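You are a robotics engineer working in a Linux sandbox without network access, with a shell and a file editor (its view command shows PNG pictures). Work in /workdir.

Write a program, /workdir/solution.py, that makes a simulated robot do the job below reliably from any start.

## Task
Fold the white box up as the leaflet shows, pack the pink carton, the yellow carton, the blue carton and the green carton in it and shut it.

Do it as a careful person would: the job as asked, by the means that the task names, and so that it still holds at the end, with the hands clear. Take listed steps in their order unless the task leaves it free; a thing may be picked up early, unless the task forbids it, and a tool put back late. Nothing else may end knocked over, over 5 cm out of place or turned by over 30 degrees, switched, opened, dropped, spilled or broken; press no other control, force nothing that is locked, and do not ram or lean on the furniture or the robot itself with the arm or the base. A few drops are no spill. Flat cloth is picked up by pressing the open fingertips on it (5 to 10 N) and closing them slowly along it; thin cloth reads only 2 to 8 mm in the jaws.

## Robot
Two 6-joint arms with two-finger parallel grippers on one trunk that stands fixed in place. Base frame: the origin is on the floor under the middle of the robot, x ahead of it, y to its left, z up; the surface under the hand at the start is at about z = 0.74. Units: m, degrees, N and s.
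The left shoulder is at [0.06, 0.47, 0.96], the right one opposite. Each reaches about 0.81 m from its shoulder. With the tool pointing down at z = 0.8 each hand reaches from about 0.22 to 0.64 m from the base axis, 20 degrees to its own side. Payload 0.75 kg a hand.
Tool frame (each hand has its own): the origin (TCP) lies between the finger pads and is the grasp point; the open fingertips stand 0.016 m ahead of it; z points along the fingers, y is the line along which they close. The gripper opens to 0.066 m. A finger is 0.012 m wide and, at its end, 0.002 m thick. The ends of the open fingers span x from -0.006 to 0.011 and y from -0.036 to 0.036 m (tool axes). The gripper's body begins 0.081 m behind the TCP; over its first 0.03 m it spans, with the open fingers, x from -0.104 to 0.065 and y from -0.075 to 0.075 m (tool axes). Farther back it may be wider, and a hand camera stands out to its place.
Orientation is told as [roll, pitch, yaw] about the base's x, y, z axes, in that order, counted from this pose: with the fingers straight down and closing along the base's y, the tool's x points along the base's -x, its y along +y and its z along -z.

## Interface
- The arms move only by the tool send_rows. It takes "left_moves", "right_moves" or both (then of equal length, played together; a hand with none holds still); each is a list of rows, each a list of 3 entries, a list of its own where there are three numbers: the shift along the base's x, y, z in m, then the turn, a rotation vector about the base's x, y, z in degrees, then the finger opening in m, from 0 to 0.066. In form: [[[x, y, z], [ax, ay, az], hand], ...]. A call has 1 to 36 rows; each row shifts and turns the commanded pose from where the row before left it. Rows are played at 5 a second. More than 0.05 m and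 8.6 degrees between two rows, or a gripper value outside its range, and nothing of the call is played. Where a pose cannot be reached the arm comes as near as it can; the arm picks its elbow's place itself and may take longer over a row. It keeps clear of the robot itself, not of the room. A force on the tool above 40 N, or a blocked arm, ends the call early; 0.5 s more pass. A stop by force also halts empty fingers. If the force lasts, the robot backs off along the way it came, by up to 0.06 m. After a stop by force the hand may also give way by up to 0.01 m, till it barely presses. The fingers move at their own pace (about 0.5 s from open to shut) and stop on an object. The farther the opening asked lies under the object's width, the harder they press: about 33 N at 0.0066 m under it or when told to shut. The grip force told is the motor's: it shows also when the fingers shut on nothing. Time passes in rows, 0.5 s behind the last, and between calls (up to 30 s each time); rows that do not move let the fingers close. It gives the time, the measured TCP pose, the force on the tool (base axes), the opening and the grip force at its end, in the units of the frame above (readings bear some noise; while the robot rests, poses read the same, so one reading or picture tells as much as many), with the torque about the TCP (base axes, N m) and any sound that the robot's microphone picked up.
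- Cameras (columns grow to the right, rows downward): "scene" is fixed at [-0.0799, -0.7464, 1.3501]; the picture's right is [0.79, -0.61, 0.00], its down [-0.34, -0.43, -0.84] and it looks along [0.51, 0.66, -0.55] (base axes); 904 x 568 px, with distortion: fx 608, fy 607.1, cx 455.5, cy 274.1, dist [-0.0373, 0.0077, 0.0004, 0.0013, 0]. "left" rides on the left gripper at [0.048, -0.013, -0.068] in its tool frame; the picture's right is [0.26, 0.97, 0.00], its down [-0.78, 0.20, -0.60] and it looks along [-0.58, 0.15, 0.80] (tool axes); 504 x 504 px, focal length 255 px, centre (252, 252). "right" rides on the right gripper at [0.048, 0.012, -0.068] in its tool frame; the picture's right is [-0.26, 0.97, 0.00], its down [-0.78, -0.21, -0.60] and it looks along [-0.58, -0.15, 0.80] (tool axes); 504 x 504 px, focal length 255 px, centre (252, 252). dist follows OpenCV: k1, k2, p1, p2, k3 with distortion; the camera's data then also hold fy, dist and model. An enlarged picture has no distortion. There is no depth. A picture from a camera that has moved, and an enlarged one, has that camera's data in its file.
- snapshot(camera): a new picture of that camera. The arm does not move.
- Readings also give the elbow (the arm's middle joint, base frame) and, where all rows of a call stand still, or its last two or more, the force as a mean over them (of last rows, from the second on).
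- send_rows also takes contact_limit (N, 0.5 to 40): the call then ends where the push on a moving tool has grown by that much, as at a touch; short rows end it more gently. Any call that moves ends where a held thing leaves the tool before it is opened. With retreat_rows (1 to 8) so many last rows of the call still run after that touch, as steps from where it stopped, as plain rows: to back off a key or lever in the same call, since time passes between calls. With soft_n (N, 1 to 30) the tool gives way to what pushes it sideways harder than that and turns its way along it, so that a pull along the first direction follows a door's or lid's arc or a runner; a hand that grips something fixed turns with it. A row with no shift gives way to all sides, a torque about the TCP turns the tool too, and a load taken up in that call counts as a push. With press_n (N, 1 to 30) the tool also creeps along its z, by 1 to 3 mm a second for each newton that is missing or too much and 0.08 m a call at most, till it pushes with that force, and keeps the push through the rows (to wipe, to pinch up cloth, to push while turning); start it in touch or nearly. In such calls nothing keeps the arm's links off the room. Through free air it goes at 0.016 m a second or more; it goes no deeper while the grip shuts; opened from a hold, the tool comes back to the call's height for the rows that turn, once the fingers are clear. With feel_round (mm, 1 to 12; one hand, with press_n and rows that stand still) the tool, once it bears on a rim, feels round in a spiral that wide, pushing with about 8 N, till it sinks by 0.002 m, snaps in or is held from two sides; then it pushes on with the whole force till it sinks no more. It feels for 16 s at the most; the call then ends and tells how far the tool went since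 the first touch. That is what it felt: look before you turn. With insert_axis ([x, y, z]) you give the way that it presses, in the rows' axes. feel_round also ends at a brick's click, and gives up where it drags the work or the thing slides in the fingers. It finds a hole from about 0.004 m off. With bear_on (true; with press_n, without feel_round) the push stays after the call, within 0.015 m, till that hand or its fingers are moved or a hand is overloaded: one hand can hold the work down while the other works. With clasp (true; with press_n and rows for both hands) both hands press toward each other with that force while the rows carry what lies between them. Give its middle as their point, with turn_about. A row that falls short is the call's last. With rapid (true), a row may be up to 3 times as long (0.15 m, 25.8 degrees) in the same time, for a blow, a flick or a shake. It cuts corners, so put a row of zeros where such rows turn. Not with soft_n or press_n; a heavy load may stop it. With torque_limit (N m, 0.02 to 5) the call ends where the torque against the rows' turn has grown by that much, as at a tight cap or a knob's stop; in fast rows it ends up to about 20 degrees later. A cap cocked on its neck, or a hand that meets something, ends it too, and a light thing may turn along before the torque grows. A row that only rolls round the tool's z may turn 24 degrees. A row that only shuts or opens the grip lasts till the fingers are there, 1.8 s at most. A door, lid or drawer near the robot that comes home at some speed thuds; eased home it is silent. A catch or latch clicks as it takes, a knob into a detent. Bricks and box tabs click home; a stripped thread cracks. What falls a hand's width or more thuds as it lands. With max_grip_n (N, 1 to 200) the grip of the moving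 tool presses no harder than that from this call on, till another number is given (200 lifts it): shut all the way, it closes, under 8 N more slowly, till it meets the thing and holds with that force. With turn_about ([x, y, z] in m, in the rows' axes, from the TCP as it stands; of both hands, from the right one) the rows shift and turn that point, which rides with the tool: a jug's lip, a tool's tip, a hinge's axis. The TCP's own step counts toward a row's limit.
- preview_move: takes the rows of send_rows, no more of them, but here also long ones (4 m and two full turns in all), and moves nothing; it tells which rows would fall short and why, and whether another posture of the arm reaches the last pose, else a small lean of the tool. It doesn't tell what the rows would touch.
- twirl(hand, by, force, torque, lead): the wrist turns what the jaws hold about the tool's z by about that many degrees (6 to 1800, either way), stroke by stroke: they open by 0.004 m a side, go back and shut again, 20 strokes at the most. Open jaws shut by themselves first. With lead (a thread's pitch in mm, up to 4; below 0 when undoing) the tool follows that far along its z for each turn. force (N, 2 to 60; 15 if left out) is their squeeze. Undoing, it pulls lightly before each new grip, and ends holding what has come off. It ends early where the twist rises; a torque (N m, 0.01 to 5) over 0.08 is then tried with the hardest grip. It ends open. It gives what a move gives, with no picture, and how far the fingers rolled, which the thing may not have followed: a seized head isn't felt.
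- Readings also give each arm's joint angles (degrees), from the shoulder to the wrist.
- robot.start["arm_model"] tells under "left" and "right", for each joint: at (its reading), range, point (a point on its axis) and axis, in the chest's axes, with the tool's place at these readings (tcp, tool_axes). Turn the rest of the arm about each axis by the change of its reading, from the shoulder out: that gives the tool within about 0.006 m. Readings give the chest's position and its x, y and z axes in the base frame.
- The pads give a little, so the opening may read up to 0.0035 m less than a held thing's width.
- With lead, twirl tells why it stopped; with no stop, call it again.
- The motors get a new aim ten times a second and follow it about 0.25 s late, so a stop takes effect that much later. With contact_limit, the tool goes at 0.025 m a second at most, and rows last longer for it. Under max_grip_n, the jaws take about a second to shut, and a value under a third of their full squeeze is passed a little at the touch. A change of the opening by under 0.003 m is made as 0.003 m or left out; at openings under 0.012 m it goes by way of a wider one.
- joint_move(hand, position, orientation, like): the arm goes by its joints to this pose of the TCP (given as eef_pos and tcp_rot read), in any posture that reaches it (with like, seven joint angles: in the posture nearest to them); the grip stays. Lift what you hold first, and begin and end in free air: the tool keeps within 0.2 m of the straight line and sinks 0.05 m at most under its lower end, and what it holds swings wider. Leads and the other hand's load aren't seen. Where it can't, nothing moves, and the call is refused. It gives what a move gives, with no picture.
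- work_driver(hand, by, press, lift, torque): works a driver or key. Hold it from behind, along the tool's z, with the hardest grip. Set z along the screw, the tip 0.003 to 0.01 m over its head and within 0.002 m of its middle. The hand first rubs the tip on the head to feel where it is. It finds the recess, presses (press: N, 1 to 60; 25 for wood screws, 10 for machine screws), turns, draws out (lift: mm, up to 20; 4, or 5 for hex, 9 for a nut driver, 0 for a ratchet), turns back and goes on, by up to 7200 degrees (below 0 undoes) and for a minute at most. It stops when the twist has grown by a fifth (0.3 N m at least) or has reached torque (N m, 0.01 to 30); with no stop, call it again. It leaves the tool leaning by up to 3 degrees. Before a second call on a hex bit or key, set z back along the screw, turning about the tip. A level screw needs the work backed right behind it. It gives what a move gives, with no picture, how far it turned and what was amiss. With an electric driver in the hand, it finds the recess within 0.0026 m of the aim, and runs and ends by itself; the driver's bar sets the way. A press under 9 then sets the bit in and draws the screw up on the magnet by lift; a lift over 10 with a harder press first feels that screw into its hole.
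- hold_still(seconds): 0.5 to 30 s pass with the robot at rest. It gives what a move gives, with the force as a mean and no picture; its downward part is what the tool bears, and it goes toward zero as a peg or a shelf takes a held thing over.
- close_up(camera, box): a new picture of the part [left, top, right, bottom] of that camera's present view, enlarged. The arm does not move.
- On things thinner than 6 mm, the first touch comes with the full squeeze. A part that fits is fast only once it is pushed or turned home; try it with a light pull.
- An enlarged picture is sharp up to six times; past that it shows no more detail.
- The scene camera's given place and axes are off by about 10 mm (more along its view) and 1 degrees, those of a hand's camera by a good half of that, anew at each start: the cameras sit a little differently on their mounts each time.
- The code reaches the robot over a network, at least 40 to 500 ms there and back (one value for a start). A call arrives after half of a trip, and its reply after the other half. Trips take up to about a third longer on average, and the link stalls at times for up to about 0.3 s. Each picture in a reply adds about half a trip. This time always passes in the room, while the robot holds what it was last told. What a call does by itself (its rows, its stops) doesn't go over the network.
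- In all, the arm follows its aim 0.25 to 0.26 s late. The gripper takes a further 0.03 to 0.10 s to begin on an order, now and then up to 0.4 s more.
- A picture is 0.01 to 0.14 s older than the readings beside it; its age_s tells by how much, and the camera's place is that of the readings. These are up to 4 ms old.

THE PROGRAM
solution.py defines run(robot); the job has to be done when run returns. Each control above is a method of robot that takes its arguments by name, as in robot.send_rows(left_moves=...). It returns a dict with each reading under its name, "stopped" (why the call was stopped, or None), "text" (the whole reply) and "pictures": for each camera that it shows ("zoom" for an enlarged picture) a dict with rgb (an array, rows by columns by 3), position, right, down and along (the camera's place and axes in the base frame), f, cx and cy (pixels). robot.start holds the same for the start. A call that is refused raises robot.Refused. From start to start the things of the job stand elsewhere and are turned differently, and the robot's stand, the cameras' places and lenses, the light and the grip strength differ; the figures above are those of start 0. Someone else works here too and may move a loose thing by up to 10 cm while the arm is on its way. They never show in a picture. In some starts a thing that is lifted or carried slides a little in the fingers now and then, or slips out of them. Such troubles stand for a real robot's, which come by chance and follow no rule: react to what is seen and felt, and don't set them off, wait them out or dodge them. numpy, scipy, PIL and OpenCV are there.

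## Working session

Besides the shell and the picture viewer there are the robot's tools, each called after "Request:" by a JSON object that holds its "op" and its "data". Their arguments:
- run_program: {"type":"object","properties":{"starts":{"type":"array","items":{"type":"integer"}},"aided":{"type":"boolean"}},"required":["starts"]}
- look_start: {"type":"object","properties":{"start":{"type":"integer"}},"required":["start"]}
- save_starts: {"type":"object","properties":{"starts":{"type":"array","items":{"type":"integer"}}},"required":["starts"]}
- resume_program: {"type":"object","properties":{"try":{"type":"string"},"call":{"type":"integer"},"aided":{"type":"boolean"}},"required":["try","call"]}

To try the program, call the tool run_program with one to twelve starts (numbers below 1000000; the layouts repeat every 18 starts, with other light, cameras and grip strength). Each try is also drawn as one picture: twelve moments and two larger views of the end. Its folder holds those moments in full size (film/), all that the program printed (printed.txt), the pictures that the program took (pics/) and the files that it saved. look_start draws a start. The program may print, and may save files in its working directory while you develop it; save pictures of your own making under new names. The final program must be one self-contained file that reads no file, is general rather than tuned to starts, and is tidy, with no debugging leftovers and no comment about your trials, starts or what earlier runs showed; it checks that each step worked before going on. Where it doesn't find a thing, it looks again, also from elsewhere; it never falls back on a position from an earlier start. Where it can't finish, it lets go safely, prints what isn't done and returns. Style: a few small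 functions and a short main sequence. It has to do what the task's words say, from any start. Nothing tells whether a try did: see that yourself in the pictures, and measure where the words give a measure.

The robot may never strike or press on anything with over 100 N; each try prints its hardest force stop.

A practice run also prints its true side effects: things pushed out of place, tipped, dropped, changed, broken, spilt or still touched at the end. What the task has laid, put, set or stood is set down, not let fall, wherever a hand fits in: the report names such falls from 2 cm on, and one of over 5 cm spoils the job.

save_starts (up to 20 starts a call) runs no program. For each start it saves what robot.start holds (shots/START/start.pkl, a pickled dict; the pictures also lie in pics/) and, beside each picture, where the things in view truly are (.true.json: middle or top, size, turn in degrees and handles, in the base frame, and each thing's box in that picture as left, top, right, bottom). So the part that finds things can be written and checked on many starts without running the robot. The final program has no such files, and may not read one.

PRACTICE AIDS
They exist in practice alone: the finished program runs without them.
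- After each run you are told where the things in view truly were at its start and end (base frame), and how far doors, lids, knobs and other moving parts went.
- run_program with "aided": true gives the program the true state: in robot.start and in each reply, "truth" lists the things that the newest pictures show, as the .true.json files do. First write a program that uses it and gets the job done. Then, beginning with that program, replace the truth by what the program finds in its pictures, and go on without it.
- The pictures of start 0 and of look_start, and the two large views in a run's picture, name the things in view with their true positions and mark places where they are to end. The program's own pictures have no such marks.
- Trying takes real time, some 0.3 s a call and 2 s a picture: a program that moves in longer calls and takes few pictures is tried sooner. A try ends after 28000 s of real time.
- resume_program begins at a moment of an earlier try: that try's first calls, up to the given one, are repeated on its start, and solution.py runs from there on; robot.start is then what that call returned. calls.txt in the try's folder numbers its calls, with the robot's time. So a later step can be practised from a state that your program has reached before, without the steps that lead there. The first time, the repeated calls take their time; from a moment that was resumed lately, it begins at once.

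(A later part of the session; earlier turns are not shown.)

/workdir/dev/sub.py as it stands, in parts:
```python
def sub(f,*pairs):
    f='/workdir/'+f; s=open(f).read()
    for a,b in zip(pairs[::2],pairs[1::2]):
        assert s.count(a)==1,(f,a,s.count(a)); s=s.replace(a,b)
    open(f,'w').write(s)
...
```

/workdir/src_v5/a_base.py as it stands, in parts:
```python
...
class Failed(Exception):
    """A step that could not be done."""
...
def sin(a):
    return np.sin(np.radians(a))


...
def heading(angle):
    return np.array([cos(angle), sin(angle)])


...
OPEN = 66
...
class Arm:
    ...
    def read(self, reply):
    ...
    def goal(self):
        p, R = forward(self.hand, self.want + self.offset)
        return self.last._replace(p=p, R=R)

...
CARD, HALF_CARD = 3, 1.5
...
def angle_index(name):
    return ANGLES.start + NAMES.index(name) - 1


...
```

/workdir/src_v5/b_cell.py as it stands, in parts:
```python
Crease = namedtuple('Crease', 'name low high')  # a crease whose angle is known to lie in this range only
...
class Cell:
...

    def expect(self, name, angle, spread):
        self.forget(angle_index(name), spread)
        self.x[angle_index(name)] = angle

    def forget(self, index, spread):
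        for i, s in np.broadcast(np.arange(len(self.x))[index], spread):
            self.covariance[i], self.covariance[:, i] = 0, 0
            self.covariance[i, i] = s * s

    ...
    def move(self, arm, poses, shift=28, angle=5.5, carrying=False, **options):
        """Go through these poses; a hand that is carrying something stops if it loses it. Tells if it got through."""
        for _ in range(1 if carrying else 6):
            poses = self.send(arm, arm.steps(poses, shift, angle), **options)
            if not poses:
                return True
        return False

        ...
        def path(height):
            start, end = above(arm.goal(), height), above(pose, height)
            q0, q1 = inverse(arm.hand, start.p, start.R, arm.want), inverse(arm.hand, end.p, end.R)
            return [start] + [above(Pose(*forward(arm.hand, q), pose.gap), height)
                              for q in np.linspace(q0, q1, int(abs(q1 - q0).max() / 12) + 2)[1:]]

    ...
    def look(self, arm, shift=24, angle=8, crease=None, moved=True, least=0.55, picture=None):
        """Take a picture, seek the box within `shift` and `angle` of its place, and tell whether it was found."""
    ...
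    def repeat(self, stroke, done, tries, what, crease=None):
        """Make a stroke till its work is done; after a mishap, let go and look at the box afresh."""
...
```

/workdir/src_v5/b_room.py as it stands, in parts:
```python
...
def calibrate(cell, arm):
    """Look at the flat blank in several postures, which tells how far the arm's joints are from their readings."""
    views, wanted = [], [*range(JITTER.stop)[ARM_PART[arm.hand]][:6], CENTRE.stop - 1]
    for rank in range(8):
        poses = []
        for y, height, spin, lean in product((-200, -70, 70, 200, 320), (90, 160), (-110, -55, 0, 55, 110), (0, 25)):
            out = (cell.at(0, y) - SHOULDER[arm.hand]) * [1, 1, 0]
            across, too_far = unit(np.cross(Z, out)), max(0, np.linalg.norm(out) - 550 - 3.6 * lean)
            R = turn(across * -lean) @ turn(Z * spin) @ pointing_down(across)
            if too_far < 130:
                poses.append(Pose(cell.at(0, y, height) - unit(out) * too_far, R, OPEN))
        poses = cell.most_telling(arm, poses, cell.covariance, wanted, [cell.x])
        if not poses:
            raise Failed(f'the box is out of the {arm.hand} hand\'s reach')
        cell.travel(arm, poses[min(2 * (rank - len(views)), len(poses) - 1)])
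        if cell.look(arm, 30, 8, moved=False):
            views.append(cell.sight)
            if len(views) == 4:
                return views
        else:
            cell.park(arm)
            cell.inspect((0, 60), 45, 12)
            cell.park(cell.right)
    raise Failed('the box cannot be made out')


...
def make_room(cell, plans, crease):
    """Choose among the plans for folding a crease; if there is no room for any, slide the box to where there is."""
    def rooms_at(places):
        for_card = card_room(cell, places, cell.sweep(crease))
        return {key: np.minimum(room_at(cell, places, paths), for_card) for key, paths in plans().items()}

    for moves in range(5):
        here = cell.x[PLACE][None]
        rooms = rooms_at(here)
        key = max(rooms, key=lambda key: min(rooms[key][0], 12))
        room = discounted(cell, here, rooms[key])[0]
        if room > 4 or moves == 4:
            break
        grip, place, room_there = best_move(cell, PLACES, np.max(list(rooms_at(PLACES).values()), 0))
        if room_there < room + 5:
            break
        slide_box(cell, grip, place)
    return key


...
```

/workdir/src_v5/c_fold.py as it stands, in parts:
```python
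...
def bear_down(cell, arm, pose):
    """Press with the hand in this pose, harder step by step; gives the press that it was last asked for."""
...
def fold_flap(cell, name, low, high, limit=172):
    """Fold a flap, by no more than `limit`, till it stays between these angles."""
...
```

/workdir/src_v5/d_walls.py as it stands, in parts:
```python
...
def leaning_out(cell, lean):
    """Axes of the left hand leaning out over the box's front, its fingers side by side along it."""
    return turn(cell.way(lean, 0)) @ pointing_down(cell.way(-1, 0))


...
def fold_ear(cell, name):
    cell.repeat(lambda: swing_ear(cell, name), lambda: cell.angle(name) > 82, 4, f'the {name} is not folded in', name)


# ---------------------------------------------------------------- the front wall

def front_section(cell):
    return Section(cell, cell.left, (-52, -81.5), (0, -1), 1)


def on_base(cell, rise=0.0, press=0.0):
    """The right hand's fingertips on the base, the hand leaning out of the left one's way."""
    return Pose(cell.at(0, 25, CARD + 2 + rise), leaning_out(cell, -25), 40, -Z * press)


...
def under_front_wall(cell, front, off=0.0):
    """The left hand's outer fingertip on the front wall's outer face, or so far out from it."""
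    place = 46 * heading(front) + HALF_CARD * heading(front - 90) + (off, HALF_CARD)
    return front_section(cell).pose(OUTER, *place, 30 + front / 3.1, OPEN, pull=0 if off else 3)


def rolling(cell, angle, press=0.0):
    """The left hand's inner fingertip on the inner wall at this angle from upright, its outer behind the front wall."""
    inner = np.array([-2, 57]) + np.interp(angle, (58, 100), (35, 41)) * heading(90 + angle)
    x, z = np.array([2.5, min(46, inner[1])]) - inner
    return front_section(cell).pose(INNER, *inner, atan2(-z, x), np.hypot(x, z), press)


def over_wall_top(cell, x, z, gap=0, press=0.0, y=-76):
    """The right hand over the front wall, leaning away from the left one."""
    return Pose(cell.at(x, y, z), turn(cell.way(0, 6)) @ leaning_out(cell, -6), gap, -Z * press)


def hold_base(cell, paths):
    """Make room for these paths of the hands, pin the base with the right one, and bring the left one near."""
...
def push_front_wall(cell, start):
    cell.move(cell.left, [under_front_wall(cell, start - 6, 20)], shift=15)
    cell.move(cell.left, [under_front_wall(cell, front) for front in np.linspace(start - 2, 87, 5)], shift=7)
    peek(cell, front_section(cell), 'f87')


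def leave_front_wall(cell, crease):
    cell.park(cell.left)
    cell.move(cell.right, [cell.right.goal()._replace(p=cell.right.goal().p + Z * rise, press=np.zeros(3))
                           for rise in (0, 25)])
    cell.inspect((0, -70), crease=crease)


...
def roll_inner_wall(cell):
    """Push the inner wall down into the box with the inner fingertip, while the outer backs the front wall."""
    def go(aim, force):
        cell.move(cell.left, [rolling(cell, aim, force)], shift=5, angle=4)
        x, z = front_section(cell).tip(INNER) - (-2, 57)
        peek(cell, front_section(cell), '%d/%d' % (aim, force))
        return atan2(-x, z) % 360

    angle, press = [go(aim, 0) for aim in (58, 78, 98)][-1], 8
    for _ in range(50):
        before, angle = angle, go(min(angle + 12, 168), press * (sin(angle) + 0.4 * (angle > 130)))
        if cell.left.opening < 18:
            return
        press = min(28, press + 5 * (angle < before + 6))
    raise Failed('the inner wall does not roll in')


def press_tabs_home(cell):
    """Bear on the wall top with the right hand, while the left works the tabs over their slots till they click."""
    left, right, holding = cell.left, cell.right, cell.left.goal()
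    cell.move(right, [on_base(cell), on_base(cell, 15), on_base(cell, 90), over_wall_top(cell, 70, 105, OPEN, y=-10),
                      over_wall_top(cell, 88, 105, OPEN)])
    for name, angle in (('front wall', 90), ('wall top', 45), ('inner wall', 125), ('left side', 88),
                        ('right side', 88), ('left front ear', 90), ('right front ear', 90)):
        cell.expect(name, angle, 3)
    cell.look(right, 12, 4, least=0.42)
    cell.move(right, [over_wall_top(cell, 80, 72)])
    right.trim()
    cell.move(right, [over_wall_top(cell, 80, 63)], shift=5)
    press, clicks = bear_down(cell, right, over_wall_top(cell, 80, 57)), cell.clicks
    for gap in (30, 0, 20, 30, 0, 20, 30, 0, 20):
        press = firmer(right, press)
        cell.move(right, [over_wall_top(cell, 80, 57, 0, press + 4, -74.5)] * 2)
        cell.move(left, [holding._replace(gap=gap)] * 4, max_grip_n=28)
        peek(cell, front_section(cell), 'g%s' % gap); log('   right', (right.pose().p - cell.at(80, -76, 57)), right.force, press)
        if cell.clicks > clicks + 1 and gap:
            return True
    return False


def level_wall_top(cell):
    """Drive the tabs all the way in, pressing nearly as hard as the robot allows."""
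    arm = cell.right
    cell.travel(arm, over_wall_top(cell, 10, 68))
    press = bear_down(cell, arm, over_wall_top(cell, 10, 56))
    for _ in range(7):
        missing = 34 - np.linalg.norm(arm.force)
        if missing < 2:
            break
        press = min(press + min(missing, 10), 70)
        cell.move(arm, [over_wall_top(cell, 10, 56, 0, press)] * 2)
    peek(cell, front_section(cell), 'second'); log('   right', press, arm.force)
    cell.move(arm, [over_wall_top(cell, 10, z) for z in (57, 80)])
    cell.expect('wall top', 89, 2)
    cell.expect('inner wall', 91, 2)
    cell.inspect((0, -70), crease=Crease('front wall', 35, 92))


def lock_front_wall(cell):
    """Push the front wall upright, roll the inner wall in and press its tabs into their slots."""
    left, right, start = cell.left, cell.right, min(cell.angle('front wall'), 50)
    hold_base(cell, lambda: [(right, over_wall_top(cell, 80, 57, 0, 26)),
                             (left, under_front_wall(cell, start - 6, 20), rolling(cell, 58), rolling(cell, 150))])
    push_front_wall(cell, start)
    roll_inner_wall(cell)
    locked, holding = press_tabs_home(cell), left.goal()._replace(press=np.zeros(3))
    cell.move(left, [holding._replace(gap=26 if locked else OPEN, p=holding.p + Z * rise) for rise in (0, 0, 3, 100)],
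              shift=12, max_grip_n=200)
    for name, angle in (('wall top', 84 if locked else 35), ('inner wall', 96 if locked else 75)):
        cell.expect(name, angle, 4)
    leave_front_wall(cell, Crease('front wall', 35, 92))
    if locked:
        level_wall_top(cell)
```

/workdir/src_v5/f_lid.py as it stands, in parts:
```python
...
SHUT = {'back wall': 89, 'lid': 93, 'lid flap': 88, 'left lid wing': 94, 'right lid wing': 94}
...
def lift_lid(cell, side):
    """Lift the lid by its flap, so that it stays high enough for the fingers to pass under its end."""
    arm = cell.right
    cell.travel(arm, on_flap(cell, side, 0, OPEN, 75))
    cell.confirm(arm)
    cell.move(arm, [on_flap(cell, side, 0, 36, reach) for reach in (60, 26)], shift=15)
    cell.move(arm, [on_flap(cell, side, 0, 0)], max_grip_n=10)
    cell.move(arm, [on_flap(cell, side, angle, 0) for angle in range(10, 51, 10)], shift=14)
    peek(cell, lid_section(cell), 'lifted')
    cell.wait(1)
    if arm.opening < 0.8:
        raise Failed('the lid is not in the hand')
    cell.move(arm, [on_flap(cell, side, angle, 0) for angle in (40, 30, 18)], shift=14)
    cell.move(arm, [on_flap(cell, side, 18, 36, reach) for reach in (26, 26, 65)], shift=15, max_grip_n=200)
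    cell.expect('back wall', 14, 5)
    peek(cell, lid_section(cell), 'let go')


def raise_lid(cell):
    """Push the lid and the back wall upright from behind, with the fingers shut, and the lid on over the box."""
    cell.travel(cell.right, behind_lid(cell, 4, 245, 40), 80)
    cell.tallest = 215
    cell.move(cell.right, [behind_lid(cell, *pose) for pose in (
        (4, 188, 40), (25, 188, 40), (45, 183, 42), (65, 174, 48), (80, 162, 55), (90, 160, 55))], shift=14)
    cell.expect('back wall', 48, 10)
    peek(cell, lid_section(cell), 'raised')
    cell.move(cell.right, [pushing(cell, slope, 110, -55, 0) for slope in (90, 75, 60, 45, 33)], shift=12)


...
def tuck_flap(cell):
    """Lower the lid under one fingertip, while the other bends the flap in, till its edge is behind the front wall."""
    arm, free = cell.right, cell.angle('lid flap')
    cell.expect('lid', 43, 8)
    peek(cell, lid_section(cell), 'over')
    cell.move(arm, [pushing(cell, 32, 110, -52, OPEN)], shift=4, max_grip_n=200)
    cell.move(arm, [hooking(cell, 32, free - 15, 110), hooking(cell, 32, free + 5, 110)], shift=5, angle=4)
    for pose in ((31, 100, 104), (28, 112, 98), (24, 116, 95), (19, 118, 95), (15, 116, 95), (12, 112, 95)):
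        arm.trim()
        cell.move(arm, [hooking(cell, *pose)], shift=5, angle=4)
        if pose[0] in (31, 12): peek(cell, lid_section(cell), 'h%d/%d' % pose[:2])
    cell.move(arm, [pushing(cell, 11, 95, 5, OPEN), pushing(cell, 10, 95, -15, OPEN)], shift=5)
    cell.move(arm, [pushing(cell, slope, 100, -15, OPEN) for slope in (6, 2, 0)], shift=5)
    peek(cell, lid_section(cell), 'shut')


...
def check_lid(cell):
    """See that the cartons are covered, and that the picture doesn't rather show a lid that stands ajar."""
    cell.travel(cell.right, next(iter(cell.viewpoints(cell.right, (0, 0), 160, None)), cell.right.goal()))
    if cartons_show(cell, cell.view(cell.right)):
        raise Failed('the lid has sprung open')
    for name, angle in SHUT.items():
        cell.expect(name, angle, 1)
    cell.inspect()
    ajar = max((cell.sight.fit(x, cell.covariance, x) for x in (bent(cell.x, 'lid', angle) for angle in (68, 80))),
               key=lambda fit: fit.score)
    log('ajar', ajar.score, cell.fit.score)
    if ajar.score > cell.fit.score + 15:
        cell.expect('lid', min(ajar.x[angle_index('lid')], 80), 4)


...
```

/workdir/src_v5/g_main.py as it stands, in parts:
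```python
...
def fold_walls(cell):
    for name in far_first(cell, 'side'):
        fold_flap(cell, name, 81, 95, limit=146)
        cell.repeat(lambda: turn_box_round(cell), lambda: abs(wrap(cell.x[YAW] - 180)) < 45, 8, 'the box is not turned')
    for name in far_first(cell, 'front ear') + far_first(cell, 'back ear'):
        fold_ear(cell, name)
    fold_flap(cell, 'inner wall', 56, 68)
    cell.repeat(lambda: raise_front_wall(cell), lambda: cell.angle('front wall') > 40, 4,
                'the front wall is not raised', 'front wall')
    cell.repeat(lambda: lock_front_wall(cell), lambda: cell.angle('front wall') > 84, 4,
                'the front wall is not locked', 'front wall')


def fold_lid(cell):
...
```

```bash
cd /workdir && for d in runs/08[13]_start* runs/07[5-9]_start* runs/080_start*; do grep -E "^(f87|58/0)" $d/log.txt | sed -E 's/(lbe|lfe|ls|rbe|rfe|rs|bw|rlw|llw|l|lf)=[-0-9.]+ //g; s/\[ ?[0-9]+ +-?[0-9]+ +7[0-9]+\].*//' | sed "s#^#${d#runs/} #" | cut -c1-150; done 2>/dev/null | head -70
```

```text
081_start1 f87    t726 o [ 7.3 43.1] i [-28.2  98.6] l 57 F [4 0 1] g 66/1 fw=84.7 iw=62.5 wt=2.0 
081_start1 f87    t776 o [ 6.1 44.2] i [-29.2  99.8] l 58 F [4 0 0] g 66/0 fw=86.5 iw=63.9 wt=2.7 
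081_start1 58/0   t778 o [ 2.8 45.4] i [-31.4  74.9] l 41 F [3 2 1] g 45/0 fw=89.3 iw=65.7 wt=2.7 
081_start17 f87    t610 o [ 6.8 43.5] i [-29.  99.] l 57 F [3 2 1] g 66/0 fw=80.8 iw=57.9 wt=3.2 
081_start17 f87    t635 o [ 7.8 46.2] i [-27.6 102. ] l 58 F [5 2 0] g 66/0 fw=80.1 iw=58.0 
081_start17 f87    t683 o [ 5.  46.9] i [-30.3 102.6] l 58 F [3 2 0] g 66/1 fw=85.0 iw=53.7 wt=3.3 
081_start17 58/0   t685 o [ 4.4 46.6] i [-29.5  76. ] l 41 F [3 2 2] g 45/0 
081_start2 f87    t608 o [ 6.1 44.1] i [-29.3  99.7] l 57 F [ 3  0 -1] g 66/1 fw=85.5 iw=62.6 wt=0.4 
081_start2 f87    t658 o [ 6.1 45.8] i [-29.2 101.5] l 58 F [4 1 1] g 66/0 fw=86.4 iw=64.9 wt=1.0 
081_start2 58/0   t660 o [ 5.4 46.4] i [-28.9  76.3] l 41 F [4 3 2] g 46/0 fw=86.1 iw=70.4 wt=1.1 
081_start4 f87    t644 o [ 6.9 45.9] i [-28.6 101.4] l 57 F [3 1 2] g 66/1 fw=85.0 iw=63.0 wt=2.0 
081_start4 f87    t671 o [ 4.5 47.4] i [-30.8 102.9] l 58 F [2 0 2] g 66/1 fw=89.3 iw=62.9 wt=2.0 
081_start4 f87    t723 o [ 4.9 45.8] i [-30.4 101.4] l 58 F [2 0 1] g 66/1 fw=86.8 iw=62.7 wt=2.0 
081_start4 58/0   t724 o [ 1.7 46.7] i [-32.2  76.1] l 41 F [3 1 2] g 45/1 
083_start21 f87    t670 o [ 7.9 43.3] i [-27.5  98.8] l 58 F [3 0 0] g 66/1 fw=84.9 iw=61.4 wt=0.7 
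083_start21 f87    t711 o [ 5.1 46.2] i [-30.2 101.8] l 58 F [3 1 2] g 66/0 fw=87.2 iw=61.0 wt=1.1 
083_start21 58/0   t713 o [ 2.4 46.8] i [-32.1  76.8] l 41 F [3 3 2] g 46/1 fw=90.2 iw=64.8 wt=1.2 
083_start24 f87    t631 o [ 6.1 46.3] i [-29.1 101.8] l 58 F [3 0 1] g 66/1 fw=76.5 iw=57.3 wt=4.8 
083_start24 f87    t658 o [ 4.7 46.9] i [-30.5 102.4] l 58 F [3 0 2] g 66/1 fw=78.2 iw=58.5 wt=5.5 
083_start24 f87    t685 o [ 4.6 46.1] i [-30.6 101.6] l 58 F [3 0 1] g 66/0 fw=79.5 iw=54.0 wt=4.8 
083_start24 f87    t713 o [ 4.7 46.9] i [-30.6 102.7] l 58 F [3 0 1] g 66/1 fw=78.9 iw=53.1 wt=3.4 
083_start24 f87    t765 o [ 5.  47.5] i [-30.2 103. ] l 58 F [3 0 1] g 66/1 fw=77.0 iw=61.3 wt=5.8 
083_start24 58/0   t767 o [ 1.1 47.4] i [-33.   77.1] l 41 F [4 1 2] g 45/0 
083_start26 f87    t569 o [ 9.4 43. ] i [-26.4  98.5] l 57 F [6 0 1] g 66/0 fw=76.1 iw=63.3 wt=2.3 
083_start26 f87    t596 o [ 5.6 43.9] i [-30.1  99.4] l 57 F [3 0 0] g 66/0 fw=83.1 iw=64.8 wt=2.6 
083_start26 f87    t621 o [ 3.9 47.7] i [-31.4 103.5] l 58 F [ 2 -1  0] g 66/0 fw=85.3 iw=64.4 wt=2.4 
083_start26 f87    t671 o [ 4.3 46.4] i [-30.9 102.2] l 58 F [3 0 2] g 66/0 fw=84.0 iw=63.1 wt=2.2 
083_start26 f87    t722 o [ 5.3 45.6] i [-30.1 101.3] l 58 F [4 1 1] g 66/0 fw=83.5 iw=61.6 wt=2.0 
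083_start26 58/0   t724 o [ 2.9 46.5] i [-31.4  76.5] l 41 F [4 1 1] g 46/0 
083_start28 f87    t763 o [ 3.9 47.9] i [-31.1 103.8] l 58 F [2 0 1] g 66/0 fw=90.6 iw=52.7 wt=6.1 
083_start28 f87    t824 o [ 4.4 45.5] i [-31.1 101.1] l 57 F [4 1 2] g 66/0 fw=89.5 iw=53.0 wt=6.6 
083_start28 58/0   t826 o [ 2.6 45.3] i [-31.6  74.9] l 41 F [4 3 2] g 45/0 fw=90.7 iw=58.1 wt=7.2 
083_start29 f87    t718 o [11.5 40. ] i [-24.8  95.4] l 57 F [14  5  5] g 66/1 fw=76.3 iw=58.5 wt=-8.9 
083_start29 f87    t778 o [ 6.6 45.3] i [-28.6 101.1] l 58 F [8 3 5] g 66/0 fw=87.2 iw=45.2 wt=-8.4 
083_start29 58/0   t781 o [-0.3 56.2] i [-42.3  95. ] l 43 F [ 8  5 16] g 57/26 fw=92.6 iw=52.3 wt=-9.4 
083_start29 f87    t905 o [ 5.3 45.4] i [-30.  101.2] l 58 F [2 1 2] g 66/0 fw=75.8 iw=82.2 wt=0.9 
083_start29 58/0   t908 o [ 3.6 45.6] i [-30.4  75.4] l 41 F [4 2 2] g 45/0 
083_start29 f87    t1064 o [ 6.5 44.4] i [-29. 100.] l 57 F [4 1 1] g 66/0 fw=90.1 iw=70.5 wt=26.5 
083_start29 58/0   t1066 o [ 4.6 45.7] i [-30.   75.7] l 41 F [4 2 2] g 46/1 
083_start31 f87    t693 o [ 6.  43.9] i [-29.3  99.6] l 58 F [3 0 1] g 66/0 fw=85.1 iw=62.7 wt=0.6 
083_start31 f87    t745 o [ 6.6 45.3] i [-28.7 101.1] l 58 F [3 2 1] g 66/0 fw=83.5 iw=61.5 wt=1.1 
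083_start31 58/0   t747 o [ 5.1 46.2] i [-28.7  75.7] l 41 F [3 2 1] g 45/0 fw=85.3 iw=70.9 wt=2.2 
083_start32 f87    t782 o [ 9.2 39.3] i [-26.5  94.9] l 57 F [11  2  4] g 66/1 fw=77.1 iw=60.2 wt=-9.8 
083_start32 f87    t814 o [ 6.8 43.9] i [-28.8  99.4] l 57 F [5 0 2] g 66/0 fw=88.6 iw=59.8 
083_start32 f87    t870 o [ 4.3 45.5] i [-31.  101.2] l 58 F [3 1 1] g 66/0 fw=90.3 iw=58.2 wt=0.6 
083_start32 58/0   t873 o [ 1.8 46.6] i [-32.4  76.5] l 41 F [5 0 2] g 45/1 
083_start32 f87    t994 o [ 8.  45.2] i [-27.5 100.7] l 57 F [5 1 2] g 66/0 fw=91.0 iw=72.0 wt=27.4 
083_start32 58/0   t996 o [ 5.3 46.4] i [-29.3  76.4] l 41 F [5 2 3] g 46/0 
083_start32 f87    t1132 o [ 5.9 44.7] i [-29.1 100.6] l 58 F [4 1 2] g 66/0 fw=90.7 iw=71.6 wt=26.9 
083_start32 58/0   t1134 o [ 4.7 44.5] i [-29.4  74.1] l 41 F [4 2 0] g 45/1 
083_start34 f87    t581 o [ 6.7 42.8] i [-29.   98.3] l 57 F [9 2 5] g 66/1 fw=76.5 iw=54.4 wt=-5.0 
083_start34 f87    t609 o [ 4.9 46.6] i [-30.6 102.3] l 58 F [8 2 5] g 66/1 fw=82.9 iw=51.3 
083_start34 f87    t653 o [ 5.4 46.1] i [-29.9 101.8] l 58 F [6 2 3] g 66/1 fw=80.7 iw=53.4 
083_start34 58/0   t655 o [ 2.1 48.1] i [-31.6  77.5] l 41 F [4 2 2] g 45/0 
077_start0 f87    t683 o [ 5.6 44.4] i [-29.8 100.1] l 58 F [5 0 0] g 66/0 fw=87.2 iw=60.9 wt=2.6 
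077_start0 f87    t722 o [ 4.8 46.9] i [-30.4 102.6] l 58 F [4 3 1] g 66/0 fw=87.0 iw=61.6 
077_start0 58/0   t724 o [ 2.8 47.2] i [-31.   76.7] l 41 F [3 2 3] g 45/0 fw=89.4 iw=63.1 
077_start0 f87    t782 o [ 1.3 46.4] i [-33.8 102.2] l 58 F [3 2 2] g 66/0 fw=74.8 iw=64.7 wt=3.7 
077_start0 58/0   t784 o [ 0.7 45.1] i [-33.5  74.6] l 41 F [2 3 2] g 45/0 fw=75.2 iw=78.3 wt=5.3 
077_start12 f87    t593 o [ 9.  42.2] i [-27.   97.7] l 57 F [10  1  2] g 66/1 fw=79.1 iw=58.0 wt=-9.0 
077_start12 f87    t644 o [ 7.5 44.3] i [-28.2  99.8] l 57 F [5 1 1] g 66/1 fw=82.2 iw=57.5 wt=0.5 
077_start12 58/0   t646 o [ 3.  47.5] i [-31.   77.1] l 41 F [4 2 3] g 45/0 fw=88.6 iw=65.8 wt=2.4 
077_start12 f87    t708 o [ 3.6 48.3] i [-31.5 104.1] l 58 F [2 1 1] g 66/0 fw=86.0 iw=61.6 wt=1.3 
077_start12 58/0   t710 o [ 3.2 47. ] i [-30.8  76.6] l 41 F [4 3 2] g 45/0 fw=86.8 iw=68.9 wt=2.2 
077_start12 f87    t773 o [ 2.6 46.7] i [-32.4 102.6] l 58 F [3 1 1] g 66/0 fw=79.4 iw=66.2 wt=7.6 
077_start12 58/0   t775 o [ 1.  46.5] i [-33.1  76.1] l 41 F [2 2 1] g 45/0 fw=80.7 iw=69.9 wt=7.9 
077_start12 f87    t848 o [ 4.5 46. ] i [-30.8 101.8] l 58 F [3 1 0] g 66/0 fw=76.0 iw=66.0 wt=7.5 
077_start12 58/0   t850 o [ 2.4 46.7] i [-31.3  76.3] l 41 F [3 2 2] g 45/0 fw=79.0 iw=70.9 wt=8.0 
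077_start15 f87    t613 o [ 3.5 45.2] i [-31.6 100.9] l 58 F [3 1 1] g 66/0 fw=87.3 iw=60.2 wt=4.1 
077_start15 f87    t639 o [ 4.4 44. ] i [-30.9  99.7] l 58 F [4 1 1] g 66/0 fw=86.9 iw=60.4 wt=4.6 
```

```bash
cd /workdir && for s in 21 26 34; do echo "== $s"; sed -n '/LOCK_FRONT/,/FOLD_FLAP/p' runs/083_start$s/log.txt | grep -vE "^look|^SLIDE" | sed -E 's/(lbe|lfe|ls|rbe|rfe|rs|bw|rlw|llw|l|lf)=[-0-9.]+ //g' | cut -c1-150 | head -34; done
```

```text
== 21
LOCK_FRONT_WALL t682 
f87    t711 o [ 5.1 46.2] i [-30.2 101.8] l 58 F [3 1 2] g 66/0 fw=87.2 iw=61.0 wt=1.1 [356 -48 741] -180.0
58/0   t713 o [ 2.4 46.8] i [-32.1  76.8] l 41 F [3 3 2] g 46/1 fw=90.2 iw=64.8 wt=1.2 [356 -48 741] -180.0
78/0   t715 o [ 3.4 49. ] i [-37.9  68.1] l 25 F [2 2 1] g 46/0 
98/0   t716 o [ 2.3 49. ] i [-42.8  54.8] l 7 F [3 1 2] g 46/0 
105/7  t718 o [ 4.6 47.2] i [-41.2  47.8] l 1 F [1 1 4] g 46/1 
115/7  t719 o [ 1.8 42.6] i [-41.1  43. ] l 1 F [-1 -1  9] g 43/0 fw=90.5 iw=106.2 wt=9.0 [356 -48 741] -180.0
121/7  t720 o [ 1.7 38.3] i [-38.3  38.6] l 0 F [-4 -3  8] g 40/1 
128/7  t722 o [ 1.6 36. ] i [-36.4  36.3] l 0 F [-3 -3  8] g 38/7 
133/11 t723 o [ 1.5 34. ] i [-34.5  34.2] l 0 F [-2 -2  9] g 36/9 
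137/14 t724 o [ 1.4 33.7] i [-32.8  33.8] l 0 F [2 2 9] g 34/11 fw=89.8 iw=118.6 wt=13.2 [356 -48 741] -180.0
   STOP t727 stopped in row 1 (left hand): the held thing left the tool; the commanded p [] l [401.9  19.  765.9] [-1.8  1.5  1.3]
   STOP t730 stopped in row 1 (left hand): the held thing left the tool; the commanded p [] l [401.9  19.6 765.9] [ 0.2 -0.2 -0.4]
138/18 t732 o [ 3.1 23.4] i [-27.3  23.2] l -0 F [-6 -4  4] g 30/1 
155/23 t733 o [ 2.2 17.7] i [-19.8  17.6] l -0 F [-6 -4  7] g 22/5 
167/18 t734 o [ 2.2 16. ] i [-12.3  16. ] l -0 F [-6 -4  5] g 14/6 
   STOP t738 stopped in row 12 (left hand): the held thing left the tool; the commanded  [] r [265.   32.6 855.9] [ 0.2 -0.6  0. ]
   STOP t746 stopped in row 1 (left hand): the held thing left the tool; the commanded p [] r [271.2  27.8 798.2] [-0.6 -0.9  0.5]
   STOP t749 stopped in row 1 (left hand): the held thing left the tool; the commanded p [] r [270.8  27.1 798. ] [-1.6 -0.9  0.6]
g30    t754 o [12.2 14.7] i [-18.   14.2] l -1 F [-1  0  1] g 30/0 fw=90.4 iw=92.8 wt=71.0 [356 -43 742] -180.0
   right [ 1.2 -4.2 -1.7] [ 1.   2.3 21.4] 46.0
g0     t758 o [ 3.1 14. ] i [-5.6 13.8] l -1 F [2 1 1] g 9/19 fw=90.4 iw=109.0 wt=71.1 [356 -44 742] -180.0
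   right [ 1.3 -4.6 -1.8] [ 2.3  2.5 19.7] 46.0
   SOUND t760 [('heard', 'click, click')]
g20    t760 o [ 8.7 13.7] i [-11.6  13.4] l -1 F [2 2 0] g 20/0 fw=90.5 iw=99.7 wt=79.4 [356 -44 742] -180.0
   right [ 1.3 -5.2 -2.7] [ 2.   2.4 19.5] 46.0
second t786 o [285.  222.1] i [233.9 223.6] l 2 F [-1 -2  0] g 66/0 fw=90.5 iw=90.0 wt=90.5 [356 -45 741] 180.0
   right 60.33583433491479 [ 2.5  1.5 33. ]
FOLD_FLAP t791 left lid wing
== 26
LOCK_FRONT_WALL t683 
   TIGHT 0 2 -0
f87    t722 o [ 5.3 45.6] i [-30.1 101.3] l 58 F [4 1 1] g 66/0 fw=83.5 iw=61.6 wt=2.0 [ 334 -117  741] -162.0
58/0   t724 o [ 2.9 46.5] i [-31.4  76.5] l 41 F [4 1 1] g 46/0 
78/0   t725 o [ 2.4 48.5] i [-38.6  67.5] l 25 F [4 1 2] g 45/0 fw=88.2 iw=80.7 wt=4.1 [ 334 -117  741] -162.0
98/0   t727 o [-0.4 54.8] i [-44.7  61. ] l 8 F [8 1 6] g 45/0 
96/7   t728 o [ 0.7 52. ] i [-44.4  58.8] l 9 F [-4 -2  7] g 46/0 
99/12  t729 o [ 0.8 51.3] i [-44.2  56.1] l 6 F [ 7  1 12] g 45/0 
103/17 t729 o [ 2.6 50. ] i [-43.   52.1] l 3 F [ 2  1 16] g 46/1 fw=90.8 iw=98.7 wt=5.4 [ 334 -117  741] -162.0
108/22 t730 o [ 4.5 42.3] i [-38.9  42.6] l 0 F [ 0  0 14] g 43/3 
123/21 t731 o [ 1.4 38.2] i [-37.8  38.5] l 0 F [ 1  2 18] g 39/1 
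   STOP t733 stopped in row 1 (left hand): the held thing left the tool; the commanded p [] l [364.6 -41.7 775. ] [0.1 0.2 3.4]
129/24 t735 o [ 1.8 35.1] i [-33.   35.2] l 0 F [-1  0  5] g 35/3 
   STOP t737 stopped in row 1 (left hand): the held thing left the tool; the commanded p [] l [364.3 -40.  772.8] [ 1.7 -2.8  3.2]
137/22 t739 o [ 2.3 29.1] i [-30.9  29.5] l 1 F [-10  -1   9] g 33/3 fw=89.8 iw=122.2 wt=17.5 [ 334 -117  741] -162.0
   STOP t741 stopped in row 1 (left hand): the held thing left the tool; the commanded p [] l [363.  -38.1 764.4] [0.4 0.3 0.6]
145/31 t743 o [ 5.4 22.2] i [-23.   22.1] l -0 F [-2  1  6] g 28/3 
161/25 t744 o [ 3.4 18.5] i [-15.4  18.5] l -0 F [-6 -1 10] g 19/18 
   STOP t746 stopped in row 1 (left hand): the held thing left the tool; the commanded p [] l [359.3 -29.4 755.9] [-0.4  0.3  0.5]
168/20 t748 o [ 3.8 15.6] i [-9.  15.6] l -0 F [0 0 3] g 13/3 
g30    t759 o [13.6 12.8] i [-16.3  12.4] l -1 F [4 0 0] g 30/0 fw=90.4 iw=107.4 wt=69.2 [ 333 -115  742] -161.0
   right [ 1.  -1.1  1.2] [ 0.8  1.  28.5] 37.192742231307335
g0     t761 o [ 3.4 12.7] i [-5.  12.6] l -1 F [4 1 0] g 8/24 fw=90.3 iw=108.8 wt=71.4 [ 334 -114  742] -161.0
   right [ 0.8 -1.1  1. ] [ 1.1  2.3 27.6] 35.675487778562875
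   SOUND t764 [('heard', 'click, click')]
g20    t764 o [ 9.2 12.4] i [-11.2  12. ] l -1 F [3 0 1] g 20/0 fw=90.5 iw=99.7 wt=79.4 [ 334 -114  742] -161.0
   right [ 1.  -1.9  0.3] [ 0.9  3.2 24.2] 34.64498568151241
second t782 o [341.8 221.8] i [306.6 223.5] l 1 F [-2 -2  0] g 66/0 fw=90.5 iw=90.0 wt=89.9 [ 333 -115  742] -162.0
   right 54.76038373745464 [-0.5 -0.9 34.5]
FOLD_FLAP t786 left lid wing
== 34
LOCK_FRONT_WALL t623 
   TIGHT 0 -3 9
f87    t653 o [ 5.4 46.1] i [-29.9 101.8] l 58 F [6 2 3] g 66/1 fw=80.7 iw=53.4 [410 -77 741] -157.0
58/0   t655 o [ 2.1 48.1] i [-31.6  77.5] l 41 F [4 2 2] g 45/0 
78/0   t657 o [ 1.8 49. ] i [-38.8  67.7] l 25 F [4 1 2] g 45/0 
98/0   t659 o [ 0.7 53.9] i [-43.3  60. ] l 8 F [7 1 5] g 44/0 
97/7   t660 o [ 2.2 51.3] i [-42.4  57.3] l 8 F [-6 -2  5] g 45/1 fw=90.0 iw=91.6 [410 -77 741] -157.0
101/12 t661 o [ 2.9 50.5] i [-41.7  53.8] l 4 F [ 5  0 10] g 45/0 
106/17 t662 o [ 5.4 48.6] i [-39.   49.8] l 2 F [-8 -3 12] g 44/6 
112/17 t664 o [ 5.9 46.3] i [-38.2  47.3] l 1 F [-8 -4 12] g 44/4 
117/22 t665 o [ 4.4 43.5] i [-37.3  44.5] l 1 F [-4 -2 16] g 42/3 fw=89.6 iw=105.7 [409 -76 741] -157.0
121/26 t666 o [ 3.6 41. ] i [-36.   41.9] l 1 F [-1 -1 19] g 40/3 
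125/25 t667 o [ 2.7 39.5] i [-35.4  40.3] l 1 F [-4 -1 18] g 38/6 
128/25 t668 o [ 3.  37.9] i [-34.5  38.7] l 1 F [-4 -1 19] g 38/3 
131/24 t668 o [ 2.8 36.8] i [-33.8  37.4] l 1 F [ 0  0 20] g 37/7 fw=89.5 iw=111.4 [409 -76 741] -157.0
133/23 t670 o [ 2.6 34.8] i [-32.8  35.6] l 1 F [-4 -1 19] g 35/7 
136/22 t671 o [ 2.4 33. ] i [-31.5  33.5] l 1 F [ 1  0 20] g 34/10 
140/21 t672 o [ 2.2 31.9] i [-30.8  32.3] l 1 F [ 2  0 20] g 33/13 
142/32 t673 o [ 2.3 30.1] i [-29.2  30.5] l 1 F [-1 -1 25] g 32/12 fw=89.5 iw=115.3 [409 -77 741] -157.0
146/31 t674 o [ 2.1 27.9] i [-27.   28.1] l 0 F [-1  0 22] g 29/12 
151/29 t676 o [ 2.  23.2] i [-23.8  23.5] l 1 F [-3 -1 18] g 26/7 
   STOP t678 stopped in row 1 (left hand): the held thing left the tool; the commanded p [] l [428.1  12.2 744.3] [-2.9  0.9 -0.5]
158/26 t680 o [8.9 4.2] i [-10.9   3.7] l -1 F [-11  -2   1] g 20/3 
168/15 t682 o [6.5 4.1] i [-7.9  3.8] l -1 F [-4  0  0] g 14/6 fw=90.5 iw=122.1 [405 -74 742] -156.0
   STOP t693 stopped in row 1 (left hand): the held thing left the tool; the commanded p [] r [303.9 -36.9 798.1] [-1.7 -1.9  4.1]
g30    t697 o [9.7 6.4] i [-20.6   5.8] l -1 F [-3 -1 -1] g 30/0 fw=90.5 iw=96.7 wt=69.0 [407 -72 742] -157.0
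   right [ 0.1 -1.5  1.5] [-0.3  1.8 14.8] 32.888152047722485
g0     t700 o [-2.8  9.8] i [-11.2   9.6] l -1 F [4 1 1] g 8/24 fw=90.3 iw=109.0 wt=71.2 [406 -75 742] -159.0
   right [-0.1 -2.2  1. ] [ 0.3  1.7 21.1] 39.540906661571505
g20    t703 o [2.9 8.6] i [-17.5   8.4] l -1 F [-4 -2  0] g 20/0 fw=90.5 iw=103.5 wt=75.5 [406 -75 742] -159.0
   right [ 0.4 -2.6  0.5] [ 2.3  3.4 17.1] 42.43860765706055
   SOUND t706 [('heard', 'click, click')]
g30    t706 o [7.8 7.8] i [-22.5   7.5] l -1 F [-5 -2 -1] g 30/0 fw=90.5 iw=99.7 wt=79.4 [406 -76 742] -159.0
   right [ 0.6 -3.   0.5] [ 2.3  5.4 20.6] 46.0
```

```bash
cd /workdir && cat > /tmp/ed1.py <<'E'
import sys; sys.path.insert(0,'dev')
from sub import *
f='src/d_walls.py'
sub(f,"leaning_out(cell, -25), 40, -Z * press)","leaning_out(cell, -25), 14, -Z * press)",
 "place = 46 * heading(front) + HALF_CARD","place = 51 * heading(front) + HALF_CARD",
 "cell.angle(name) > 82, 4,","cell.angle(name) > 83, 4,",
 """    cell.move(cell.left, [under_front_wall(cell, start - 6, 20)], shift=15)
    cell.move(cell.left, [under_front_wall(cell, front) for front in np.linspace(start - 2, 87, 5)], shift=7)
""","""    cell.move(cell.left, [under_front_wall(cell, start - 6, 20)], shift=15)
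    cell.look(cell.left, 7, 2, Crease('front wall', start - 16, start + 12))
    cell.move(cell.left, [under_front_wall(cell, front) for front in np.linspace(start - 2, 88, 5)], shift=7)
""",
"""    angle, press = [go(aim, 0) for aim in (58, 78, 98)][-1], 8
    for _ in range(50):
        before, angle = angle, go(min(angle + 12, 168), press * (sin(angle) + 0.4 * (angle > 130)))
        if cell.left.opening < 18:
            return
        press = min(28, press + 5 * (angle < before + 6))
    raise Failed('the inner wall does not roll in')
""","""    go(42, 0)
    if cell.left.grip > 15:
        raise Failed('the inner wall is caught between the fingers')
    angles, press = [go(aim, 0) for aim in (58, 78, 98)], 8
    while cell.left.opening > 18:
        if len(angles) > 12 and angles[-1] < angles[-10] + 4:
            raise Failed('the inner wall does not roll in')
        angles.append(go(min(angles[-1] + 12, 168), press * (sin(angles[-1]) + 0.4 * (angles[-1] > 130))))
        press = min(28, press + 5 * (angles[-1] < angles[-2] + 6))
""",
"""over_wall_top(cell, 70, 105, OPEN, y=-10),
                      over_wall_top(cell, 88, 105, OPEN)])""","""over_wall_top(cell, 70, 120, OPEN, y=-10),
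                      over_wall_top(cell, 84, 120, OPEN)])""",
"""    cell.move(right, [over_wall_top(cell, 80, 72)])
""","""    cell.move(right, [over_wall_top(cell, 80, z) for z in (120, 120, 120, 72)])
""",
"""    press, clicks = bear_down(cell, right, over_wall_top(cell, 80, 57)), cell.clicks
""","""    clicks, press = cell.clicks, bear_down(cell, right, over_wall_top(cell, 80, 57))
""",
"""        if cell.clicks > clicks + 1 and gap:
            return True
    return False
""","""        if cell.clicks > clicks + 1 and gap:
            break
""",
"""    press = bear_down(cell, arm, over_wall_top(cell, 10, 56))
    for _ in range(7):""","""    press = bear_down(cell, arm, over_wall_top(cell, 10, 56))
    cell.expect('wall top', 89, 1)
    cell.expect('inner wall', 91, 1)
    for _ in range(7):""",
"""    cell.expect('wall top', 89, 2)
    cell.expect('inner wall', 91, 2)
    cell.inspect""","""    cell.inspect""")
s=open(f).read()
s=s[:s.index('def lock_front_wall')]+'''def lock_front_wall(cell):
    """Push the front wall upright, roll the inner wall in and press its tabs into their slots."""
    left, right, start, clicks = cell.left, cell.right, min(cell.angle('front wall'), 50), cell.clicks
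    hold_base(cell, lambda: [(right, over_wall_top(cell, 84, 120, OPEN), over_wall_top(cell, 80, 57, 0, 26)),
                             (left, under_front_wall(cell, start - 6, 20), rolling(cell, 58), rolling(cell, 150))])
    push_front_wall(cell, start)
    try:
        roll_inner_wall(cell)
        press_tabs_home(cell)
    finally:
        locked = cell.clicks > clicks + 1
        cell.expect('wall top', *((80, 1) if locked else (18, 12)))
        cell.expect('inner wall', *((99, 2) if locked else (74, 8)))
    holding = left.goal()._replace(gap=26 if locked else OPEN, press=np.zeros(3))
    cell.move(left, [holding._replace(p=holding.p + Z * rise) for rise in (0, 0, 3, 100)], shift=12, max_grip_n=200)
    leave_front_wall(cell, Crease('front wall', 35, 92))
'''
open(f,'w').write(s)
sub('src/g_main.py',"fold_flap(cell, 'inner wall', 56, 68)","fold_flap(cell, 'inner wall', 58, 75)",
 "cell.angle('front wall') > 40, 4,","cell.angle('front wall') > 32, 4,",
 """                'the front wall is not locked', 'front wall')
""","""                'the front wall is not locked', 'front wall')
    cell.repeat(lambda: level_wall_top(cell), lambda: cell.angle('wall top') > 85, 3, 'the tabs are not home')
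""")
sub('src/b_room.py',"""    for moves in range(5):
        here =""","""    covered = cell.angle('back wall') + cell.angle('lid') > 135  # the lid keeps the hand from the walls
    for moves in range(5):
        here =""","if room > 4 or moves == 4:","if room > 4 or moves == 4 or covered:")
E
python3 /tmp/ed1.py && sed -n '/^def roll_inner_wall/,$p' src/d_walls.py; cat dev/xc.py | head -40; cat dev/x.py | head -30
```

```text
def roll_inner_wall(cell):
    """Push the inner wall down into the box with the inner fingertip, while the outer backs the front wall."""
    def go(aim, force):
        cell.move(cell.left, [rolling(cell, aim, force)], shift=5, angle=4)
        x, z = front_section(cell).tip(INNER) - (-2, 57)
        peek(cell, front_section(cell), '%d/%d' % (aim, force))
        return atan2(-x, z) % 360

    go(42, 0)
    if cell.left.grip > 15:
        raise Failed('the inner wall is caught between the fingers')
    angles, press = [go(aim, 0) for aim in (58, 78, 98)], 8
    while cell.left.opening > 18:
        if len(angles) > 12 and angles[-1] < angles[-10] + 4:
            raise Failed('the inner wall does not roll in')
        angles.append(go(min(angles[-1] + 12, 168), press * (sin(angles[-1]) + 0.4 * (angles[-1] > 130))))
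        press = min(28, press + 5 * (angles[-1] < angles[-2] + 6))


def press_tabs_home(cell):
    """Bear on the wall top with the right hand, while the left works the tabs over their slots till they click."""
    left, right, holding = cell.left, cell.right, cell.left.goal()
    cell.move(right, [on_base(cell), on_base(cell, 15), on_base(cell, 90), over_wall_top(cell, 70, 120, OPEN, y=-10),
                      over_wall_top(cell, 84, 120, OPEN)])
    for name, angle in (('front wall', 90), ('wall top', 45), ('inner wall', 125), ('left side', 88),
                        ('right side', 88), ('left front ear', 90), ('right front ear', 90)):
        cell.expect(name, angle, 3)
    cell.look(right, 12, 4, least=0.42)
    cell.move(right, [over_wall_top(cell, 80, z) for z in (120, 120, 120, 72)])
    right.trim()
    cell.move(right, [over_wall_top(cell, 80, 63)], shift=5)
    clicks, press = cell.clicks, bear_down(cell, right, over_wall_top(cell, 80, 57))
    for gap in (30, 0, 20, 30, 0, 20, 30, 0, 20):
        press = firmer(right, press)
        cell.move(right, [over_wall_top(cell, 80, 57, 0, press + 4, -74.5)] * 2)
        cell.move(left, [holding._replace(gap=gap)] * 4, max_grip_n=28)
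        peek(cell, front_section(cell), 'g%s' % gap); log('   right', (right.pose().p - cell.at(80, -76, 57)), right.force, press)
        if cell.clicks > clicks + 1 and gap:
            break


def level_wall_top(cell):
    """Drive the tabs all the way in, pressing nearly as hard as the robot allows."""
    arm = cell.right
    cell.travel(arm, over_wall_top(cell, 10, 68))
    press = bear_down(cell, arm, over_wall_top(cell, 10, 56))
    cell.expect('wall top', 89, 1)
    cell.expect('inner wall', 91, 1)
    for _ in range(7):
        missing = 34 - np.linalg.norm(arm.force)
        if missing < 2:
            break
        press = min(press + min(missing, 10), 70)
        cell.move(arm, [over_wall_top(cell, 10, 56, 0, press)] * 2)
    peek(cell, front_section(cell), 'second'); log('   right', press, arm.force)
    cell.move(arm, [over_wall_top(cell, 10, z) for z in (57, 80)])
    cell.inspect((0, -70), crease=Crease('front wall', 35, 92))


def lock_front_wall(cell):
    """Push the front wall upright, roll the inner wall in and press its tabs into their slots."""
    left, right, start, clicks = cell.left, cell.right, min(cell.angle('front wall'), 50), cell.clicks
    hold_base(cell, lambda: [(right, over_wall_top(cell, 84, 120, OPEN), over_wall_top(cell, 80, 57, 0, 26)),
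                             (left, under_front_wall(cell, start - 6, 20), rolling(cell, 58), rolling(cell, 150))])
    push_front_wall(cell, start)
    try:
        roll_inner_wall(cell)
        press_tabs_home(cell)
    finally:
        locked = cell.clicks > clicks + 1
        cell.expect('wall top', *((80, 1) if locked else (18, 12)))
        cell.expect('inner wall', *((99, 2) if locked else (74, 8)))
    holding = left.goal()._replace(gap=26 if locked else OPEN, press=np.zeros(3))
    cell.move(left, [holding._replace(p=holding.p + Z * rise) for rise in (0, 0, 3, 100)], shift=12, max_grip_n=200)
    leave_front_wall(cell, Crease('front wall', 35, 92))
_tuck=tuck_flap; NT=[0]
def tuck_flap(cell):
    NT[0]+=1
    t=[t for t in cell.robot.start.get('truth',[]) if t['name']=='white box']
    if NT[0]>1 or not t or round(t[0]['yaw']) not in (-177,158,176,-179): return _tuck(cell)
    arm=cell.right; cell.expect('lid',43,8); log('SABOTAGE')
    cell.move(arm, [pushing(cell, slope, 100, -15, 0) for slope in (30,20,14)], shift=5)
    peek(cell, lid_section(cell), 'sab')
```

```bash
cd /workdir && cat > /tmp/ed2.py <<'E'
import sys; sys.path.insert(0,'dev')
from sub import *
sub('src/b_cell.py',"""    def expect(self, name, angle, spread):
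        self.forget(angle_index(name), spread)
        self.x[angle_index(name)] = angle
""","""    def expect(self, angles, spread):
        for name, angle in angles.items():
            self.forget(angle_index(name), spread)
            self.x[angle_index(name)] = angle
""")
f='src/d_walls.py'
sub(f,"""# ---------------------------------------------------------------- the front wall

""","""# ---------------------------------------------------------------- the front wall

# The creases while the inner wall is held rolled in; as they spring back if it is let go; and with the tabs in.
ROLLED = {'front wall': 90, 'wall top': 45, 'inner wall': 125, 'left side': 88, 'right side': 88,
          'left front ear': 90, 'right front ear': 90}
SPRUNG = {'front wall': 51, 'wall top': 28, 'inner wall': 73}
LOCKED = {'front wall': 89, 'wall top': 80, 'inner wall': 99}


""",
"""    angles, press = [go(aim, 0) for aim in (58, 78, 98)], 8
""","""    cell.expect({'wall top': 4, 'inner wall': 76}, 5)
    angles, press = [go(aim, 0) for aim in (58, 78, 98)], 8
""",
"""    for name, angle in (('front wall', 90), ('wall top', 45), ('inner wall', 125), ('left side', 88),
                        ('right side', 88), ('left front ear', 90), ('right front ear', 90)):
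        cell.expect(name, angle, 3)
    cell.look(right, 12, 4, least=0.42)
""","""    cell.expect(ROLLED, 3)
    cell.look(right, 12, 4, least=0.42)
    cell.expect(SPRUNG, 5)
""",
"""        if cell.clicks > clicks + 1 and gap:
            break
""","""        if cell.clicks > clicks + 1 and gap:
            cell.expect(LOCKED, 1)
            return True
    return False
""",
"""    cell.expect('wall top', 89, 1)
    cell.expect('inner wall', 91, 1)
""","""    cell.expect({'wall top': 89, 'inner wall': 91}, 1)
""",
"""    left, right, start, clicks = cell.left, cell.right, min(cell.angle('front wall'), 50), cell.clicks
""","""    left, right, start = cell.left, cell.right, min(cell.angle('front wall'), 50)
""",
"""    try:
        roll_inner_wall(cell)
        press_tabs_home(cell)
    finally:
        locked = cell.clicks > clicks + 1
        cell.expect('wall top', *((80, 1) if locked else (18, 12)))
        cell.expect('inner wall', *((99, 2) if locked else (74, 8)))
    holding = left.goal()._replace(gap=26 if locked else OPEN, press=np.zeros(3))
""","""    roll_inner_wall(cell)
    gap = 26 if press_tabs_home(cell) else OPEN
    holding = left.goal()._replace(gap=gap, press=np.zeros(3))
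""",
"""    cell.move(right, [on_base(cell), on_base(cell, 15), on_base(cell, 90), over""","""    cell.expect(SPRUNG, 5)
    cell.move(right, [on_base(cell), on_base(cell, 15), on_base(cell, 90), over""")
sub('src/f_lid.py',"cell.expect('back wall', 14, 5)","cell.expect({'back wall': 14}, 5)","cell.expect('back wall', 48, 10)","cell.expect({'back wall': 48}, 10)",
"cell.expect('lid', 43, 8)","cell.expect({'lid': 43}, 8)","""    for name, angle in SHUT.items():
        cell.expect(name, angle, 1)
""","""    cell.expect(SHUT, 1)
""","cell.expect('lid', min(ajar.x[angle_index('lid')], 80), 4)","cell.expect({'lid': min(ajar.x[angle_index('lid')], 80)}, 4)")
E
python3 /tmp/ed2.py; grep -n "expect(" src/*.py dev/mock.py dev/xc.py | cut -c1-140; : > dev/x.py; dev/go.sh; export OMP_NUM_THREADS=1 OPENBLAS_NUM_THREADS=1; timeout 300 python3 dev/mock.py 3 2>&1 | tail -5; grep -E "PRINT|FRONT" /tmp/mock/3/log.txt | head
```

```text
src/b_cell.py:41:    def expect(self, angles, spread):
src/d_walls.py:157:    cell.expect({'wall top': 4, 'inner wall': 76}, 5)
src/d_walls.py:169:    cell.expect(SPRUNG, 5)
src/d_walls.py:172:    cell.expect(ROLLED, 3)
src/d_walls.py:174:    cell.expect(SPRUNG, 5)
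src/d_walls.py:185:            cell.expect(LOCKED, 1)
src/d_walls.py:195:    cell.expect({'wall top': 89, 'inner wall': 91}, 1)
src/f_lid.py:77:    cell.expect({'back wall': 14}, 5)
src/f_lid.py:87:    cell.expect({'back wall': 48}, 10)
src/f_lid.py:102:    cell.expect({'lid': 43}, 8)
src/f_lid.py:127:    cell.expect(SHUT, 1)
src/f_lid.py:133:        cell.expect({'lid': min(ajar.x[angle_index('lid')], 80)}, 4)
calls 319 sim 747.7000000000266 real 32.04402303695679
RAISE_FRONT_WALL t338 
```

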